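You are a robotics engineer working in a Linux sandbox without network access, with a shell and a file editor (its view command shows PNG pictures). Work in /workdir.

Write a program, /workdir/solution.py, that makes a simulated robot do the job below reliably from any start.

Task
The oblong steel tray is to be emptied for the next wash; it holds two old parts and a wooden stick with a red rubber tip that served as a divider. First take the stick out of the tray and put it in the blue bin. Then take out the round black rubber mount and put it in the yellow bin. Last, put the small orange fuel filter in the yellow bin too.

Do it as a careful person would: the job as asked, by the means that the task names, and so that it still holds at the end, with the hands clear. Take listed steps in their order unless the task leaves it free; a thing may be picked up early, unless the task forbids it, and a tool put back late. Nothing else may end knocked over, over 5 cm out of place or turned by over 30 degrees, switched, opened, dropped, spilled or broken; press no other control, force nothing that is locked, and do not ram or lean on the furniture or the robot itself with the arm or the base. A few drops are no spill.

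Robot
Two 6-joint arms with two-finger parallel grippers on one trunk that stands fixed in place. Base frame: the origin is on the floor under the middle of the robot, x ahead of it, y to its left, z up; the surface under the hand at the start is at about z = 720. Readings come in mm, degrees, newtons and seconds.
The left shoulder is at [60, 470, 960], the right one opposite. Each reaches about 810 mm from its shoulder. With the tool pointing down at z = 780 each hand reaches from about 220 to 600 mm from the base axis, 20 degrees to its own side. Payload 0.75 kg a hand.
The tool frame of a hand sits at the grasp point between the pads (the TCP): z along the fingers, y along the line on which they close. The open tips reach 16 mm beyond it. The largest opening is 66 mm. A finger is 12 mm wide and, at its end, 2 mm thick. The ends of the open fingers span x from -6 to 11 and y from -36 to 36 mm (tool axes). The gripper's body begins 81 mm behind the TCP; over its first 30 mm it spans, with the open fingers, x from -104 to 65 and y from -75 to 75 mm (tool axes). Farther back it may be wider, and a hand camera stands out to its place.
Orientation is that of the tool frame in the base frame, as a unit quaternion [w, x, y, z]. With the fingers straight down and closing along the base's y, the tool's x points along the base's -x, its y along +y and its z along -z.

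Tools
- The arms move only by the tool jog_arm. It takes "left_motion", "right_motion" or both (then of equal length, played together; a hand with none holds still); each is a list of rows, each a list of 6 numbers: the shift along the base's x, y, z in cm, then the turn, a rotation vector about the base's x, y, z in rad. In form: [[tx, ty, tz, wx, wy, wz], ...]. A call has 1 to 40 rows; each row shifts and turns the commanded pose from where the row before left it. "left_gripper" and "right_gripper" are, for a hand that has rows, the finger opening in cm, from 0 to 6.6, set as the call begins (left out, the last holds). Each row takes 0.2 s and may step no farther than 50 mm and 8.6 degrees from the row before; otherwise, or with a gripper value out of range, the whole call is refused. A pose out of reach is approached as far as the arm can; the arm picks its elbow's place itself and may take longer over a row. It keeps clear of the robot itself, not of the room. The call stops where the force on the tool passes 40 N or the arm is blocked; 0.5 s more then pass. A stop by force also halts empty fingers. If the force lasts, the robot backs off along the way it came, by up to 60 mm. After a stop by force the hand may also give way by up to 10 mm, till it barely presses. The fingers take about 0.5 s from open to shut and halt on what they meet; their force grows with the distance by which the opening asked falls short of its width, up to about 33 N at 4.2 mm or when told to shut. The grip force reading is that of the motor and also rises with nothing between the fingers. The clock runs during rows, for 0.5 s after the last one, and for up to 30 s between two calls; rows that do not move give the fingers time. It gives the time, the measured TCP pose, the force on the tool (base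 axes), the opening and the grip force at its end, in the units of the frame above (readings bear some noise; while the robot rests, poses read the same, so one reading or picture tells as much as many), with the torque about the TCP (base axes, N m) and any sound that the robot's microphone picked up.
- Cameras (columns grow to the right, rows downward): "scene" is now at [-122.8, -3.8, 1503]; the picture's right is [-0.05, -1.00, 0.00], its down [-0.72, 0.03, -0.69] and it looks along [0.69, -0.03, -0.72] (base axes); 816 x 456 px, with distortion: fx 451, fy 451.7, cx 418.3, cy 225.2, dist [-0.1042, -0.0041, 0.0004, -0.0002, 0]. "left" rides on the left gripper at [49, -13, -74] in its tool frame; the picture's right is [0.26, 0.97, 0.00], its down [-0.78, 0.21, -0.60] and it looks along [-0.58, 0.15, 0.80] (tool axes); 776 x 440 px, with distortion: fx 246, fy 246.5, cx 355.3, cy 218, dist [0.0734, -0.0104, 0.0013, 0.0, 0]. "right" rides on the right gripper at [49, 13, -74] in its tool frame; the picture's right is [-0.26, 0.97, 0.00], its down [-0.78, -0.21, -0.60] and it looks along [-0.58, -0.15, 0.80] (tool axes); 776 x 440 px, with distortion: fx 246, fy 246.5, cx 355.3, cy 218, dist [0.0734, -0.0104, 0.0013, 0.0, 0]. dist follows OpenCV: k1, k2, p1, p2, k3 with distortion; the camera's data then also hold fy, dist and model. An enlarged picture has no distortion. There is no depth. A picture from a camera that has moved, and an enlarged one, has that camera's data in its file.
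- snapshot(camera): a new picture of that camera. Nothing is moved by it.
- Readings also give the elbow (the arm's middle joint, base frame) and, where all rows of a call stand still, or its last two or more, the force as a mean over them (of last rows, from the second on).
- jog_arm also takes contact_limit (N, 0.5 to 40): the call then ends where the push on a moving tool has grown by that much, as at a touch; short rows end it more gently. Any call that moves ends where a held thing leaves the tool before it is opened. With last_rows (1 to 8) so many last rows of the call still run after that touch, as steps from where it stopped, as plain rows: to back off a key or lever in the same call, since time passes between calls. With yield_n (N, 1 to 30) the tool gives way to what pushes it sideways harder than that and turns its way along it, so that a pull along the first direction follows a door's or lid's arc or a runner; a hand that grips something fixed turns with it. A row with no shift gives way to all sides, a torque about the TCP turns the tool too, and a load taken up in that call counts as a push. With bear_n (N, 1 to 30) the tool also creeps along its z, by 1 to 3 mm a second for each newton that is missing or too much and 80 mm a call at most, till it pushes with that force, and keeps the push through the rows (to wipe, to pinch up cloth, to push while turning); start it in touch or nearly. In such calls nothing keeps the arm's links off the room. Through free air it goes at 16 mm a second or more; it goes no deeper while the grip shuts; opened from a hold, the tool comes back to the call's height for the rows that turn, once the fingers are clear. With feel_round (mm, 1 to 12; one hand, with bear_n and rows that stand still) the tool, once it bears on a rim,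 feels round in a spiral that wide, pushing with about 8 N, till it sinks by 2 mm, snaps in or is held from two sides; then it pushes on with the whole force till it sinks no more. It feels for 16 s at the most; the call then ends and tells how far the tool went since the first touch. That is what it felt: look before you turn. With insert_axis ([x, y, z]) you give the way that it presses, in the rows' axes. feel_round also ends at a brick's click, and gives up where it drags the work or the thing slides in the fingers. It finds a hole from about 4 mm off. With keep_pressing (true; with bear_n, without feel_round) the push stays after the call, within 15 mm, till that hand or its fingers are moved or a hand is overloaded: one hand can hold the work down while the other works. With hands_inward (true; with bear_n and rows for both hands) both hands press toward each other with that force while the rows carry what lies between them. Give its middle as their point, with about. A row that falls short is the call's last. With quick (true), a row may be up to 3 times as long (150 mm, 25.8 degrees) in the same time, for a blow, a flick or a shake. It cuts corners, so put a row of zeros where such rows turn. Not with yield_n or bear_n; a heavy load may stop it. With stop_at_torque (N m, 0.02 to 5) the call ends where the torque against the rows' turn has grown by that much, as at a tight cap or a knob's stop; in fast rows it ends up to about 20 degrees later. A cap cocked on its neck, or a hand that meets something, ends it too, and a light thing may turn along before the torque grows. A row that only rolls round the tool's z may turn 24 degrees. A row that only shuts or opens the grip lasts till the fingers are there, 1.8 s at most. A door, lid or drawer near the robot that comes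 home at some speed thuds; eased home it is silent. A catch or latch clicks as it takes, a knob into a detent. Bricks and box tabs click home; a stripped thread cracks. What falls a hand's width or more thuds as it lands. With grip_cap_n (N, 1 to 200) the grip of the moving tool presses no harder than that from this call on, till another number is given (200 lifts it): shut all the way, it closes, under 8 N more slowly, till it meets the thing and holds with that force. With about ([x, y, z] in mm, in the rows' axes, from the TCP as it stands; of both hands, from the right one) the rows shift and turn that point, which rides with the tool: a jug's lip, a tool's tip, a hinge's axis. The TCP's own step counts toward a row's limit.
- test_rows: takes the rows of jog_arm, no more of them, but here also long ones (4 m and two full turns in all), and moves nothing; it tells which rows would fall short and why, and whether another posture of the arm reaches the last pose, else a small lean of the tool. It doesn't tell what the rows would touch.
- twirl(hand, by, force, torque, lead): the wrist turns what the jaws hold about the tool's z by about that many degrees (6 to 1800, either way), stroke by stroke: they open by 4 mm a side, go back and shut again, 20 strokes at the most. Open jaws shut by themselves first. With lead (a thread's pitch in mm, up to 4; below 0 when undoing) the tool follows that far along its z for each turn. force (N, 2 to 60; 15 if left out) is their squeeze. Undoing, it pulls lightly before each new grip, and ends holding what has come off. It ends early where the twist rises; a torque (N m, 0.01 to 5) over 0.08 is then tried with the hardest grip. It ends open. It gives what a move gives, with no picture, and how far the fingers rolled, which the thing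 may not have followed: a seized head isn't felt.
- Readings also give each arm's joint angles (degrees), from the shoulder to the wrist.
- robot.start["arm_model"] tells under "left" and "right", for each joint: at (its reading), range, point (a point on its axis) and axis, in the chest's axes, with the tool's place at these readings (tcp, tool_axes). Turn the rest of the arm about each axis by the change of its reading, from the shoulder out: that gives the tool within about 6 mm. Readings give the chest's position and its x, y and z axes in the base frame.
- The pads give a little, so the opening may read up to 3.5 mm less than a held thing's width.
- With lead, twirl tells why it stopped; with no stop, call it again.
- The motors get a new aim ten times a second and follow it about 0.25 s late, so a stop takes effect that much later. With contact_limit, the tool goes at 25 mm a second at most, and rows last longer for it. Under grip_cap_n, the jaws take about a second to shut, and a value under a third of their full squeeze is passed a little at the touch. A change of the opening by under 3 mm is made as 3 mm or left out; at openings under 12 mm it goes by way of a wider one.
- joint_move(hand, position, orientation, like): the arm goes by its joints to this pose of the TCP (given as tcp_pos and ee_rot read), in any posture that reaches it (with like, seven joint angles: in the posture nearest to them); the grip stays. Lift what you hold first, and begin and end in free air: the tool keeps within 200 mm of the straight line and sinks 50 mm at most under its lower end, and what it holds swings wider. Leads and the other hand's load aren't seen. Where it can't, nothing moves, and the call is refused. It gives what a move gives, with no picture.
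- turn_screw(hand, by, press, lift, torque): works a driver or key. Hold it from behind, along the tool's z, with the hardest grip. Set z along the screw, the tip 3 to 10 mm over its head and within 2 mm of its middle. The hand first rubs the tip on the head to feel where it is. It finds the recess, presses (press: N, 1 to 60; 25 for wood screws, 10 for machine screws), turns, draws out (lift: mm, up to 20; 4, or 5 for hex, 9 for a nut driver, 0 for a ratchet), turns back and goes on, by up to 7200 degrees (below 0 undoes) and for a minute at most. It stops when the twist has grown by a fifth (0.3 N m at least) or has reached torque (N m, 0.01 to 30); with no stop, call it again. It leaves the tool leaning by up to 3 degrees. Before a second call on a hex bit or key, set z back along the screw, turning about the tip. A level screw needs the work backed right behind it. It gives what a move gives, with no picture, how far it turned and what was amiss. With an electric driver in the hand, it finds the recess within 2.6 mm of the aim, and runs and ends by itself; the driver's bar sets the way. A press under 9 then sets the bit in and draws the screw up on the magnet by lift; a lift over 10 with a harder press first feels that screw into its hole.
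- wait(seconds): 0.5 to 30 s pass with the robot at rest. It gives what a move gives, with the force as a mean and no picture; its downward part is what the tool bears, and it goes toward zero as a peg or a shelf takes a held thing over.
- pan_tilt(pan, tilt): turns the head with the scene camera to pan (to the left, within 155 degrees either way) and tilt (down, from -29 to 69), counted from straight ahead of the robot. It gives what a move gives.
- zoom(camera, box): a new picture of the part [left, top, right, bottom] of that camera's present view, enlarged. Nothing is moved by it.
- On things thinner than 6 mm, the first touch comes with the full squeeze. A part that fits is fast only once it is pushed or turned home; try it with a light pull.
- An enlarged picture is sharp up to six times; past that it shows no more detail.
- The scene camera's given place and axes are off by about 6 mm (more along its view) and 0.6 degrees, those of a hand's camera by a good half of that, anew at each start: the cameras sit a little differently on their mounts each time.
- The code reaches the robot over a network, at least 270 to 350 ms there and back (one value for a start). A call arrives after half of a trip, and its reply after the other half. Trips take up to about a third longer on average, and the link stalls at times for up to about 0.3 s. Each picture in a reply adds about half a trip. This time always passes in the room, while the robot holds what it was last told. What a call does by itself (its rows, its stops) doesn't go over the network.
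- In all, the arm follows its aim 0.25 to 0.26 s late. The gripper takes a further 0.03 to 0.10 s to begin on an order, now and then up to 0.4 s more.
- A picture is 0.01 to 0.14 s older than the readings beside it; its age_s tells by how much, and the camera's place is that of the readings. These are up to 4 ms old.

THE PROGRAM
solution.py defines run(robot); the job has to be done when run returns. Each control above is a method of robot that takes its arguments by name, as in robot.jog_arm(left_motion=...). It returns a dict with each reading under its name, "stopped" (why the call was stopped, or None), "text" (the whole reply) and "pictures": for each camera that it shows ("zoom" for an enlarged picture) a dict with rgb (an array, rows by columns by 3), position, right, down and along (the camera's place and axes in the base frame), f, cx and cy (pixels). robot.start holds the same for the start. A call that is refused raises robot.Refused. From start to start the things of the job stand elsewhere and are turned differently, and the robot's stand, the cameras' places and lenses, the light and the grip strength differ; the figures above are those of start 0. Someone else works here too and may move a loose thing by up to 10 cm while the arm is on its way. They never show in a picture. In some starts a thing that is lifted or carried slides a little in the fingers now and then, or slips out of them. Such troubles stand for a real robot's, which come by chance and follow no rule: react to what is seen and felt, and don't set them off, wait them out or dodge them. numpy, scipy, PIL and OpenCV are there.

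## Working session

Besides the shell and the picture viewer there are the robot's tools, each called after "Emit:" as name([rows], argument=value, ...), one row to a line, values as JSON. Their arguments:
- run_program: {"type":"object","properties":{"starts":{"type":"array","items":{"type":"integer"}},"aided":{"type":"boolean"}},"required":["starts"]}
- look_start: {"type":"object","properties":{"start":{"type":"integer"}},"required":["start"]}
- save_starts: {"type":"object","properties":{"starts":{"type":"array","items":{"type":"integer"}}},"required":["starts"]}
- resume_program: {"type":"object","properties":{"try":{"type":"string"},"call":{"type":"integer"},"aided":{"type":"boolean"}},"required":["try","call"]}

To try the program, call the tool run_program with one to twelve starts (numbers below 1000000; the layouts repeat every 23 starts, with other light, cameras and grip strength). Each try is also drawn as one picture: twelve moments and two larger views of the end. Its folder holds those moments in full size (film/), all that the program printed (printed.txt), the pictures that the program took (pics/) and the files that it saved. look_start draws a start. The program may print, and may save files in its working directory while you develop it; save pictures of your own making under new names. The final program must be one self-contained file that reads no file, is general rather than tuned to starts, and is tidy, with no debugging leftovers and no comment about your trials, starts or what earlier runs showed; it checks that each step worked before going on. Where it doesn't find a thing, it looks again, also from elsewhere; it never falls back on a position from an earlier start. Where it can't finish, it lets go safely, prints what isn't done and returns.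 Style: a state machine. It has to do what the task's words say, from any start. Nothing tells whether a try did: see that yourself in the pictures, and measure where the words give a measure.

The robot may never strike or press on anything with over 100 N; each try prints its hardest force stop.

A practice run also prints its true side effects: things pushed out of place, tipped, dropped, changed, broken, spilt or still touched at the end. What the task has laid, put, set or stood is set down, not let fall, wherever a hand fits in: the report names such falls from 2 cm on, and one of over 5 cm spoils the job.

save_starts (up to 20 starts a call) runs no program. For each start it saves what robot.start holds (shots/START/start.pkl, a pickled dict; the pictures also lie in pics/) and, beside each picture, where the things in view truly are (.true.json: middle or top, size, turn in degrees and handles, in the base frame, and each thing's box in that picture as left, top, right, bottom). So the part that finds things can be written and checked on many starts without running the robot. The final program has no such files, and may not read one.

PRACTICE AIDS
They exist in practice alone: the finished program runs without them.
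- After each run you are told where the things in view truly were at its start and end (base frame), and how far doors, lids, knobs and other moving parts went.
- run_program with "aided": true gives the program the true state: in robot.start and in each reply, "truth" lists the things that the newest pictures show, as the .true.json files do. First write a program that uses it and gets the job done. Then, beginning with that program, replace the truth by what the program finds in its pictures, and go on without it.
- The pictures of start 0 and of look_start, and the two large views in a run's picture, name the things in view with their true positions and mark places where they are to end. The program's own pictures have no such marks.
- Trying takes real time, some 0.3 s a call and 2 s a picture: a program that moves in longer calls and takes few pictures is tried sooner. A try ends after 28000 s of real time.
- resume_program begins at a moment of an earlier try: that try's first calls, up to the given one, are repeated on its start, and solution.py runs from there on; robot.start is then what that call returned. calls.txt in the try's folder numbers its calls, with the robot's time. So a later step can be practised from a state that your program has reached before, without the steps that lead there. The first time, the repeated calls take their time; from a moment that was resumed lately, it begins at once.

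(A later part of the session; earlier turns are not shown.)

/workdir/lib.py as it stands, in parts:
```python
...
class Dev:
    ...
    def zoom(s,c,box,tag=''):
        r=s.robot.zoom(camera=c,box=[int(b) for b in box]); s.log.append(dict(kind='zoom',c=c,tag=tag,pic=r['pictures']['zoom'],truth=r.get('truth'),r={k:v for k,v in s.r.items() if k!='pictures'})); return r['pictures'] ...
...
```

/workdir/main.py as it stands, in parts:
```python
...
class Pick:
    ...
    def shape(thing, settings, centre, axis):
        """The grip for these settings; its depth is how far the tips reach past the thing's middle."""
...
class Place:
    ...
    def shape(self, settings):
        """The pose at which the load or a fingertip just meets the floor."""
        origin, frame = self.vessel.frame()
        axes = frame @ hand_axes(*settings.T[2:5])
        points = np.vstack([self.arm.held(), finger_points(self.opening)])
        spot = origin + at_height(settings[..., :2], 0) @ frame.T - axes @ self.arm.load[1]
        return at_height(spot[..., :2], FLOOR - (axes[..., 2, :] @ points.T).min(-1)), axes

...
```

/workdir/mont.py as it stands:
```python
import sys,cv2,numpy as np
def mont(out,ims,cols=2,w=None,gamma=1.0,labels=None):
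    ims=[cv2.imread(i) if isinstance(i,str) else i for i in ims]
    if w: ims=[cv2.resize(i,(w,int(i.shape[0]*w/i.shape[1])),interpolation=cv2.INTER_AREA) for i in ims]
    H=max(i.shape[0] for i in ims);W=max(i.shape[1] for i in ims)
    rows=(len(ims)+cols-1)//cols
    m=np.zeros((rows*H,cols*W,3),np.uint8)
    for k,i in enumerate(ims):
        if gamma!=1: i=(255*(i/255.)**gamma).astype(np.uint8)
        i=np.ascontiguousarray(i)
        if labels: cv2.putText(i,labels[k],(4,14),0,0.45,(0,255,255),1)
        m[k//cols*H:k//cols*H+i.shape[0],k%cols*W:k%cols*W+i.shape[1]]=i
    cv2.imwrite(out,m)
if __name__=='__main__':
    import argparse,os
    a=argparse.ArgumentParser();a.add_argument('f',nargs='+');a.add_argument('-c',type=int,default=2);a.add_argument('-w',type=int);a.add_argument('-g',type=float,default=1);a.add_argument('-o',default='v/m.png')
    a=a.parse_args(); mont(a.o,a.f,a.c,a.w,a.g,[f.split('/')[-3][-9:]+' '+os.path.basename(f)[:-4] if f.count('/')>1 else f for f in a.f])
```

Emit:
run_program(starts=[128180,892541,262112,245507,608609,694125,665698,703879,692771,387516,369601,285506])

```text
start 128180: the program ran to its end; ended at 388 s after 176 calls; force stops 0; side effects: none; picture: runs/026_start128180/film.png
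truly, at the start (base frame, mm): lapping stick middle [517.0, 134.0, 733.0], turned -90.0 degrees; parts bin middle [371.0, -102.0, 782.0], turned -77.0 degrees; rubber engine mount middle [521.0, 71.0, 744.0], turned -90.0 degrees; parts bin middle [548.0, 360.0, 782.0], turned -175.0 degrees; orange fuel filter middle [437.0, 79.0, 733.0], turned -90.0 degrees; steel wash tray middle [470.0, 110.0, 741.0], turned -90.0 degrees
truly, at the end (base frame, mm): lapping stick middle [369.0, -137.0, 733.0], turned -90.0 degrees; parts bin middle [371.0, -102.0, 783.0], turned -77.0 degrees; rubber engine mount middle [575.0, 371.0, 744.0], turned -4.0 degrees; parts bin middle [550.0, 360.0, 782.0], turned -175.0 degrees; orange fuel filter middle [516.0, 355.0, 733.0], turned 103.0 degrees
The stick is in the blue bin.
The rubber mount is in the yellow bin.
The fuel filter is in the yellow bin.
Done: the stick is in the blue bin, the mount and the filter are in the yellow bin.

start 892541: the program ran to its end; ended at 364 s after 173 calls; force stops 0; side effects: none; picture: runs/026_start892541/film.png
truly, at the start (base frame, mm): lapping stick middle [467.0, 84.0, 733.0], turned -90.0 degrees; parts bin middle [399.0, -193.0, 782.0], turned -118.0 degrees; rubber engine mount middle [471.0, 21.0, 744.0], turned -90.0 degrees; parts bin middle [457.0, 411.0, 782.0], turned 122.0 degrees; orange fuel filter middle [387.0, 29.0, 733.0], turned -90.0 degrees; steel wash tray middle [420.0, 60.0, 741.0], turned -90.0 degrees
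truly, at the end (base frame, mm): lapping stick middle [402.0, -185.0, 733.0], turned -104.0 degrees; parts bin middle [399.0, -193.0, 783.0], turned -118.0 degrees; rubber engine mount middle [477.0, 388.0, 744.0], turned -68.0 degrees; parts bin middle [458.0, 411.0, 782.0], turned 122.0 degrees; orange fuel filter middle [490.0, 459.0, 734.0], turned 17.0 degrees
truly, parts that move: scooter wheel turns from 0 (shut) to 360 (open) degrees: 0 at the start, 0 to 0 on the way, 0 at the end
The stick is in the blue bin.
The rubber mount is in the yellow bin.
The fuel filter is in the yellow bin.
Done: the stick is in the blue bin, the mount and the filter are in the yellow bin.

start 262112: the program ran to its end; ended at 378 s after 176 calls; force stops 0; side effects: none; picture: runs/026_start262112/film.png
truly, at the start (base frame, mm): lapping stick middle [467.0, 84.0, 733.0], turned -90.0 degrees; parts bin middle [386.0, -285.0, 782.0], turned -147.0 degrees; rubber engine mount middle [471.0, 21.0, 744.0], turned -90.0 degrees; parts bin middle [338.0, 312.0, 782.0], turned 173.0 degrees; orange fuel filter middle [387.0, 29.0, 733.0], turned -90.0 degrees; steel wash tray middle [420.0, 60.0, 741.0], turned -90.0 degrees; T-handle scraper middle [782.0, 99.0, 914.0], turned 177.0 degrees
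truly, at the end (base frame, mm): lapping stick middle [398.0, -257.0, 733.0], turned 52.0 degrees; parts bin middle [386.0, -285.0, 783.0], turned -147.0 degrees; rubber engine mount middle [362.0, 326.0, 744.0], turned -23.0 degrees; parts bin middle [338.0, 312.0, 782.0], turned 173.0 degrees; orange fuel filter middle [311.0, 305.0, 734.0], turned 92.0 degrees
The stick is in the blue bin.
The rubber mount is in the yellow bin.
The fuel filter is in the yellow bin.
Done: the stick is in the blue bin, the mount and the filter are in the yellow bin.

start 245507: the program ran to its end; ended at 369 s after 182 calls; force stops 0; side effects: none; picture: runs/026_start245507/film.png
truly, at the start (base frame, mm): lapping stick middle [517.0, 84.0, 733.0], turned -90.0 degrees; parts bin middle [416.0, -207.0, 782.0], turned 178.0 degrees; rubber engine mount middle [521.0, 21.0, 744.0], turned -90.0 degrees; parts bin middle [530.0, 280.0, 782.0], turned 81.0 degrees; orange fuel filter middle [437.0, 29.0, 733.0], turned -90.0 degrees; steel wash tray middle [470.0, 60.0, 741.0], turned -90.0 degrees
truly, at the end (base frame, mm): lapping stick middle [459.0, -208.0, 733.0], turned 165.0 degrees; parts bin middle [416.0, -207.0, 783.0], turned 178.0 degrees; rubber engine mount middle [525.0, 257.0, 744.0], turned -127.0 degrees; parts bin middle [529.0, 280.0, 782.0], turned 81.0 degrees; orange fuel filter middle [591.0, 301.0, 733.0], turned -17.0 degrees
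The stick is in the blue bin.
The rubber mount is in the yellow bin.
The fuel filter is in the yellow bin.
Done: the stick is in the blue bin, the mount and the filter are in the yellow bin.

start 608609: the program ran to its end; ended at 369 s after 175 calls; force stops 0; side effects: none; picture: runs/026_start608609/film.png
truly, at the start (base frame, mm): lapping stick middle [467.0, 84.0, 733.0], turned -90.0 degrees; parts bin middle [321.0, -268.0, 782.0], turned -164.0 degrees; rubber engine mount middle [471.0, 21.0, 744.0], turned -90.0 degrees; parts bin middle [515.0, 322.0, 782.0], turned 131.0 degrees; orange fuel filter middle [387.0, 29.0, 733.0], turned -90.0 degrees; steel wash tray middle [420.0, 60.0, 741.0], turned -90.0 degrees
truly, at the end (base frame, mm): lapping stick middle [331.0, -261.0, 733.0], turned -138.0 degrees; parts bin middle [321.0, -268.0, 783.0], turned -164.0 degrees; rubber engine mount middle [544.0, 308.0, 744.0], turned -61.0 degrees; parts bin middle [516.0, 322.0, 782.0], turned 131.0 degrees; orange fuel filter middle [541.0, 377.0, 734.0], turned 22.0 degrees
truly, parts that move: scooter wheel turns from 0 (shut) to 360 (open) degrees: 0 at the start, 0 to 0 on the way, 0 at the end
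The stick is in the blue bin.
The rubber mount is in the yellow bin.
The fuel filter is in the yellow bin.
Done: the stick is in the blue bin, the mount and the filter are in the yellow bin.

start 694125: the program ran to its end; ended at 323 s after 145 calls; force stops 0; side effects: none; picture: runs/026_start694125/film.png
truly, at the start (base frame, mm): lapping stick middle [467.0, 34.0, 733.0], turned -90.0 degrees; parts bin middle [396.0, -235.0, 782.0], turned -105.0 degrees; rubber engine mount middle [471.0, -29.0, 744.0], turned -90.0 degrees; parts bin middle [433.0, 290.0, 782.0], turned 70.0 degrees; orange fuel filter middle [387.0, -21.0, 733.0], turned -90.0 degrees; steel wash tray middle [420.0, 10.0, 741.0], turned -90.0 degrees; T-handle scraper middle [782.0, 49.0, 914.0], turned 177.0 degrees
truly, at the end (base frame, mm): lapping stick middle [385.0, -256.0, 733.0], turned -117.0 degrees; parts bin middle [396.0, -235.0, 783.0], turned -105.0 degrees; rubber engine mount middle [454.0, 252.0, 744.0], turned -129.0 degrees; parts bin middle [433.0, 290.0, 782.0], turned 70.0 degrees; orange fuel filter middle [436.0, 321.0, 734.0], turned -17.0 degrees; hammer middle [329.0, 726.0, 738.0], turned 113.0 degrees; nail middle [484.0, 715.0, 722.0], turned -166.0 degrees
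The stick is in the blue bin.
align: the hand does not see the rubber mount
The rubber mount is in the yellow bin.
The fuel filter is in the yellow bin.
Done: the stick is in the blue bin, the mount and the filter are in the yellow bin.

start 665698: the program ran to its end; ended at 384 s after 174 calls; force stops 0; side effects: none; picture: runs/026_start665698/film.png
truly, at the start (base frame, mm): lapping stick middle [517.0, 134.0, 733.0], turned -90.0 degrees; parts bin middle [476.0, -246.0, 782.0], turned 2.0 degrees; rubber engine mount middle [521.0, 71.0, 744.0], turned -90.0 degrees; parts bin middle [443.0, 330.0, 782.0], turned 85.0 degrees; orange fuel filter middle [437.0, 79.0, 733.0], turned -90.0 degrees; steel wash tray middle [470.0, 110.0, 741.0], turned -90.0 degrees
truly, at the end (base frame, mm): lapping stick middle [488.0, -256.0, 733.0], turned 172.0 degrees; parts bin middle [476.0, -246.0, 783.0], turned 2.0 degrees; rubber engine mount middle [447.0, 296.0, 744.0], turned -124.0 degrees; parts bin middle [443.0, 330.0, 782.0], turned 85.0 degrees; orange fuel filter middle [504.0, 354.0, 734.0], turned -11.0 degrees
The stick is in the blue bin.
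The rubber mount is in the yellow bin.
The fuel filter is in the yellow bin.
Done: the stick is in the blue bin, the mount and the filter are in the yellow bin.

start 703879: the program ran to its end; ended at 373 s after 172 calls; force stops 0; side effects: none; picture: runs/026_start703879/film.png
truly, at the start (base frame, mm): lapping stick middle [467.0, 84.0, 733.0], turned -90.0 degrees; parts bin middle [351.0, -266.0, 782.0], turned -157.0 degrees; rubber engine mount middle [471.0, 21.0, 744.0], turned -90.0 degrees; parts bin middle [425.0, 409.0, 782.0], turned -63.0 degrees; orange fuel filter middle [387.0, 29.0, 733.0], turned -90.0 degrees; steel wash tray middle [420.0, 60.0, 741.0], turned -90.0 degrees; T-handle scraper middle [782.0, 99.0, 914.0], turned 177.0 degrees; small rag middle [748.0, -204.0, 898.0], its own corners [[687.0, -173.0, 891.0], [709.0, -247.0, 877.0], [809.0, -234.0, 909.0], [790.0, -155.0, 901.0]], 79% lying open
truly, at the end (base frame, mm): lapping stick middle [360.0, -266.0, 733.0], turned -141.0 degrees; parts bin middle [351.0, -266.0, 783.0], turned -157.0 degrees; rubber engine mount middle [434.0, 386.0, 744.0], turned -80.0 degrees; parts bin middle [425.0, 409.0, 782.0], turned -63.0 degrees; orange fuel filter middle [363.0, 409.0, 734.0], turned 27.0 degrees
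The stick is in the blue bin.
The rubber mount is in the yellow bin.
The fuel filter is in the yellow bin.
Done: the stick is in the blue bin, the mount and the filter are in the yellow bin.

start 692771: the program ran to its end; ended at 382 s after 174 calls; force stops 0; side effects: none; picture: runs/026_start692771/film.png
truly, at the start (base frame, mm): lapping stick middle [467.0, 84.0, 733.0], turned -90.0 degrees; parts bin middle [474.0, -204.0, 782.0], turned -69.0 degrees; rubber engine mount middle [471.0, 21.0, 744.0], turned -90.0 degrees; parts bin middle [367.0, 312.0, 782.0], turned -103.0 degrees; orange fuel filter middle [387.0, 29.0, 733.0], turned -90.0 degrees; steel wash tray middle [420.0, 60.0, 741.0], turned -90.0 degrees
truly, at the end (base frame, mm): lapping stick middle [462.0, -199.0, 733.0], turned 126.0 degrees; parts bin middle [474.0, -204.0, 783.0], turned -69.0 degrees; rubber engine mount middle [358.0, 279.0, 744.0], turned -117.0 degrees; parts bin middle [368.0, 311.0, 782.0], turned -103.0 degrees; orange fuel filter middle [375.0, 340.0, 733.0], turned -16.0 degrees
The stick is in the blue bin.
The rubber mount is in the yellow bin.
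The fuel filter is in the yellow bin.
Done: the stick is in the blue bin, the mount and the filter are in the yellow bin.

start 387516: the program ran to its end; ended at 287 s after 133 calls; force stops 0; side effects: none; picture: runs/026_start387516/film.png
truly, at the start (base frame, mm): lapping stick middle [417.0, 84.0, 733.0], turned -90.0 degrees; parts bin middle [399.0, -187.0, 782.0], turned 31.0 degrees; rubber engine mount middle [421.0, 21.0, 744.0], turned -90.0 degrees; parts bin middle [422.0, 300.0, 782.0], turned 12.0 degrees; orange fuel filter middle [337.0, 29.0, 733.0], turned -90.0 degrees; steel wash tray middle [370.0, 60.0, 741.0], turned -90.0 degrees; small rag middle [698.0, -204.0, 898.0], its own corners [[637.0, -173.0, 891.0], [659.0, -247.0, 877.0], [759.0, -234.0, 909.0], [740.0, -155.0, 901.0]], 79% lying open; narrow oily rag middle [717.0, -104.0, 901.0], its own corners [[641.0, -115.0, 887.0], [712.0, -181.0, 896.0], [787.0, -97.0, 921.0], [713.0, -31.0, 916.0]], 76% lying open; T-handle scraper middle [732.0, 99.0, 914.0], turned 177.0 degrees; cream-handled pick middle [735.0, 73.0, 913.0], turned -6.0 degrees
truly, at the end (base frame, mm): lapping stick middle [395.0, -205.0, 733.0], turned -162.0 degrees; parts bin middle [399.0, -187.0, 783.0], turned 31.0 degrees; rubber engine mount middle [448.0, 302.0, 744.0], turned -2.0 degrees; parts bin middle [422.0, 300.0, 782.0], turned 12.0 degrees; orange fuel filter middle [405.0, 255.0, 734.0], turned 112.0 degrees
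The stick is in the blue bin.
The rubber mount is in the yellow bin.
The fuel filter is in the yellow bin.
Done: the stick is in the blue bin, the mount and the filter are in the yellow bin.

start 369601: the program ran to its end; ended at 364 s after 172 calls; force stops 0; side effects: none; picture: runs/026_start369601/film.png
truly, at the start (base frame, mm): lapping stick middle [417.0, 134.0, 733.0], turned -90.0 degrees; parts bin middle [329.0, -140.0, 782.0], turned 110.0 degrees; rubber engine mount middle [421.0, 71.0, 744.0], turned -90.0 degrees; parts bin middle [367.0, 440.0, 782.0], turned 138.0 degrees; orange fuel filter middle [337.0, 79.0, 733.0], turned -90.0 degrees; steel wash tray middle [370.0, 110.0, 741.0], turned -90.0 degrees; T-handle scraper middle [732.0, 149.0, 914.0], turned 177.0 degrees; cylinder head middle [750.0, 283.0, 960.0], turned -90.0 degrees
truly, at the end (base frame, mm): lapping stick middle [336.0, -125.0, 733.0], turned -48.0 degrees; parts bin middle [329.0, -140.0, 783.0], turned 110.0 degrees; rubber engine mount middle [384.0, 419.0, 744.0], turned -46.0 degrees; parts bin middle [367.0, 440.0, 782.0], turned 138.0 degrees; orange fuel filter middle [386.0, 509.0, 733.0], turned 7.0 degrees
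truly, parts that move: scooter wheel turns from 0 (shut) to 360 (open) degrees: 0 at the start, 0 to 0 on the way, 0 at the end
The stick is in the blue bin.
The rubber mount is in the yellow bin.
The fuel filter is in the yellow bin.
Done: the stick is in the blue bin, the mount and the filter are in the yellow bin.

start 285506: the program ran to its end; ended at 385 s after 177 calls; force stops 0; side effects: none; picture: runs/026_start285506/film.png
truly, at the start (base frame, mm): lapping stick middle [517.0, 84.0, 733.0], turned -90.0 degrees; parts bin middle [509.0, -255.0, 782.0], turned 132.0 degrees; rubber engine mount middle [521.0, 21.0, 744.0], turned -90.0 degrees; parts bin middle [358.0, 277.0, 782.0], turned 109.0 degrees; orange fuel filter middle [437.0, 29.0, 733.0], turned -90.0 degrees; steel wash tray middle [470.0, 60.0, 741.0], turned -90.0 degrees
truly, at the end (base frame, mm): lapping stick middle [531.0, -271.0, 733.0], turned -68.0 degrees; parts bin middle [509.0, -255.0, 783.0], turned 132.0 degrees; rubber engine mount middle [402.0, 270.0, 744.0], turned -105.0 degrees; parts bin middle [361.0, 275.0, 782.0], turned 109.0 degrees; orange fuel filter middle [326.0, 292.0, 734.0], turned 13.0 degrees
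The stick is in the blue bin.
The rubber mount is in the yellow bin.
The fuel filter is in the yellow bin.
Done: the stick is in the blue bin, the mount and the filter are in the yellow bin.
```

```bash
cd /workdir && cat > chk026.py <<'E'
import numpy as np
R={10319:((417,-137,-126),(434,-132),(330,391,56),(341,412),(354,345)),
318014:((483,-136,15),(496,-139),(514,370,143),(546,370),(533,437)),
327100:((400,-274,18),(411,-272),(471,336,108),(489,319),(510,386)),
252305:((405,-139,-18),(421,-158),(320,449,-92),(316,419),(335,475)),
253249:((377,-191,-120),(390,-182),(390,324,-104),(386,295),(340,364)),
438377:((356,-149,77),(368,-143),(385,393,117),(397,366),(412,443)),
475086:((350,-139,-92),(345,-130),(346,303,-11),(378,287),(311,262)),
302104:((418,-227,141),(420,-236),(319,371,-1),(342,373),(290,322)),
815081:((509,-255,132),(529,-266),(358,276,109),(390,264),(341,309)),
945463:((431,-178,88),(436,-163),(509,348,96),(522,330),(561,386)),
310973:((414,-176,178),(425,-181),(451,376,-173),(472,380),(473,443)),
276115:((318,-219,0),(347,-230),(473,400,-17),(481,381),(418,368)),
128180:((371,-102,-77),(369,-137),(550,360,-175),(575,371),(516,355)),
892541:((399,-193,-118),(402,-185),(458,411,122),(477,388),(490,459)),
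262112:((386,-285,-147),(398,-257),(338,312,173),(362,326),(311,305)),
245507:((416,-207,178),(459,-208),(529,280,81),(525,257),(591,301)),
608609:((321,-268,-164),(331,-261),(516,322,131),(544,308),(541,377)),
694125:((396,-235,-105),(385,-256),(433,290,70),(454,252),(436,321)),
665698:((476,-246,2),(488,-256),(443,330,85),(447,296),(504,354)),
703879:((351,-266,-157),(360,-266),(425,409,-63),(434,386),(363,409)),
692771:((474,-204,-69),(462,-199),(368,311,-103),(358,279),(375,340)),
387516:((399,-187,31),(395,-205),(422,300,12),(448,302),(405,255)),
369601:((329,-140,110),(336,-125),(367,440,138),(384,419),(386,509)),
285506:((509,-255,132),(531,-271),(361,275,109),(402,270),(326,292))}
def loc(b,p):
    a=np.radians(b[2]); d=np.subtract(p[:2],b[:2]); return np.array([d[0]*np.cos(a)+d[1]*np.sin(a),-d[0]*np.sin(a)+d[1]*np.cos(a)])
L=np.array([[loc(b,s),loc(y,m),loc(y,f)] for b,s,y,m,f in R.values()])
print(len(L),'inside:',(abs(L)<[71,113]).all((1,2)).sum(),'largest offset',abs(L).max((0,1)).round())
import glob,cv2
from mont import mont
ims=[];lab=[]
for d in sorted(glob.glob('runs/025_*')+glob.glob('runs/026_*')):
    im=cv2.imread(sorted(glob.glob(d+'/film/*.png'))[-1]); h,w=im.shape[:2]
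    ims.append(im[int(.2*h):int(.72*h),int(.17*w):int(.83*w)]); lab.append(d.split('start')[1])
z=sorted(glob.glob('runs/026_start694125/pics/*zoom.png')); print(z)
mont('v/m.png',ims,4,380,0.8,lab); mont('v/n.png',z,len(z),350)
E
python chk026.py; cmp solution.py main.py && cmp solution.py runs/026_start285506/solution.py && echo same
```

```text
24 inside: 24 largest offset [43. 65.]
['runs/026_start694125/pics/007_zoom.png', 'runs/026_start694125/pics/068_zoom.png', 'runs/026_start694125/pics/085_zoom.png', 'runs/026_start694125/pics/129_zoom.png']
same
```

View /workdir/v/m.png

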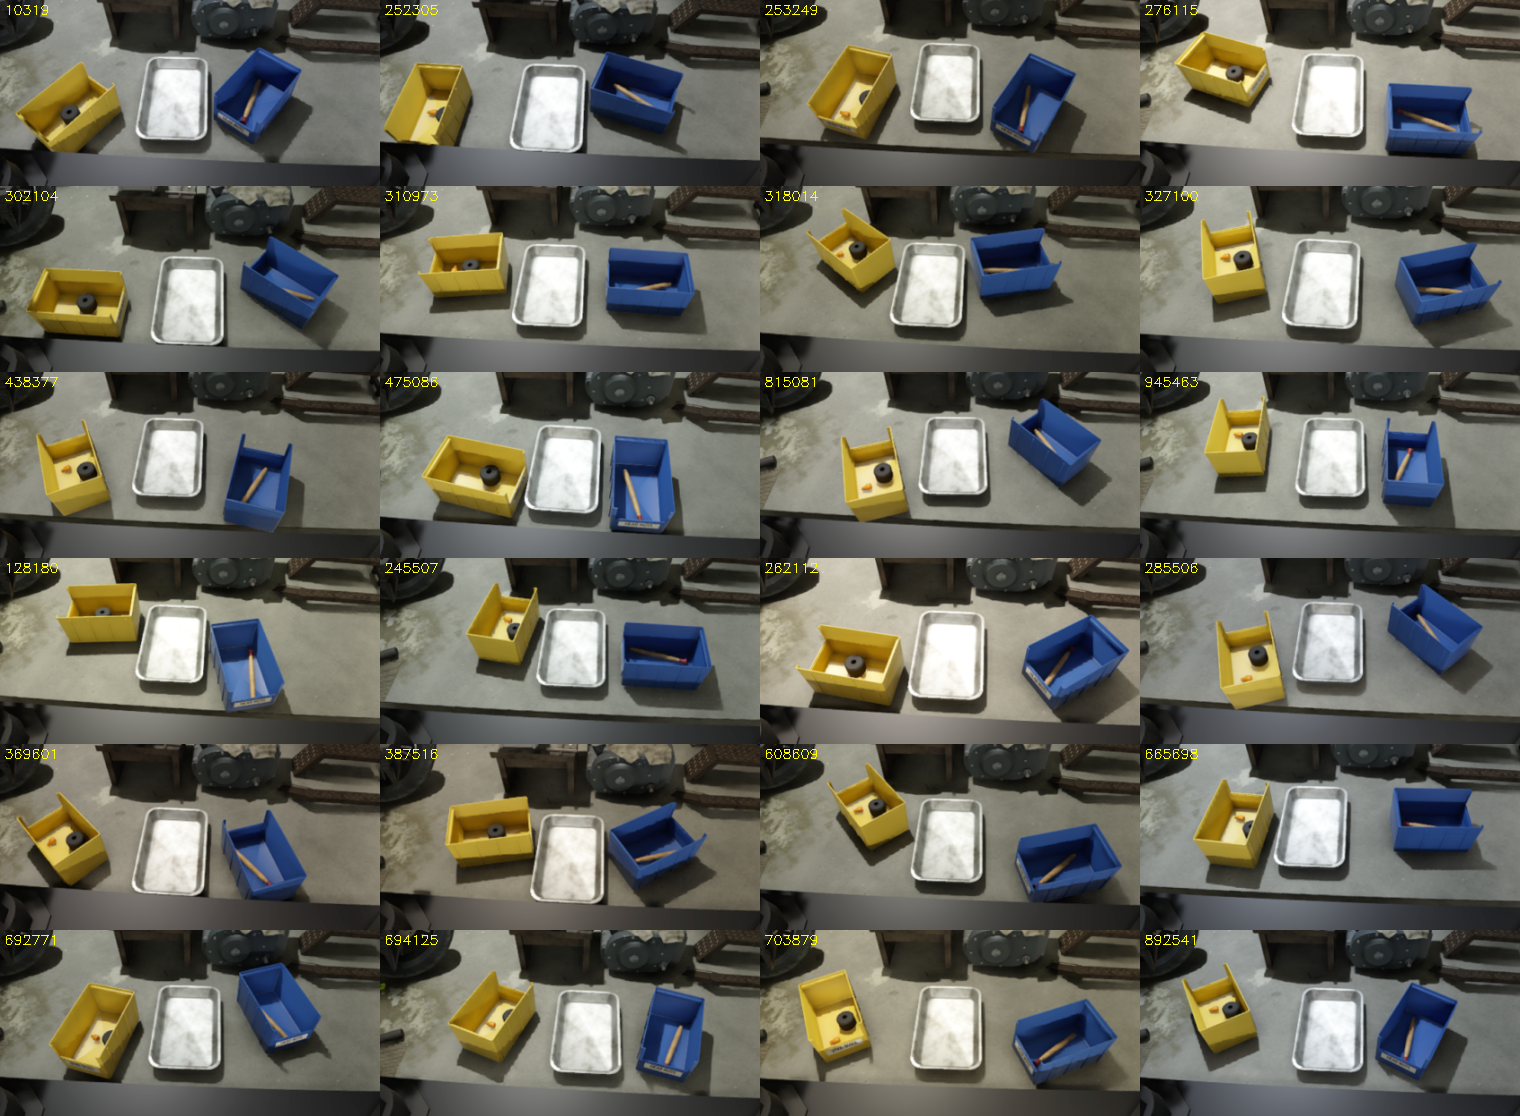

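View /workdir/v/n.png

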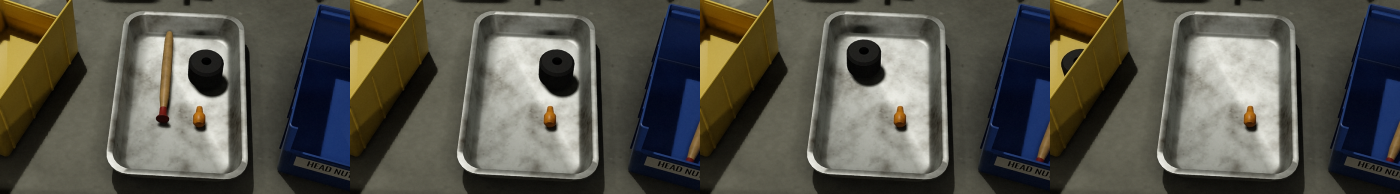

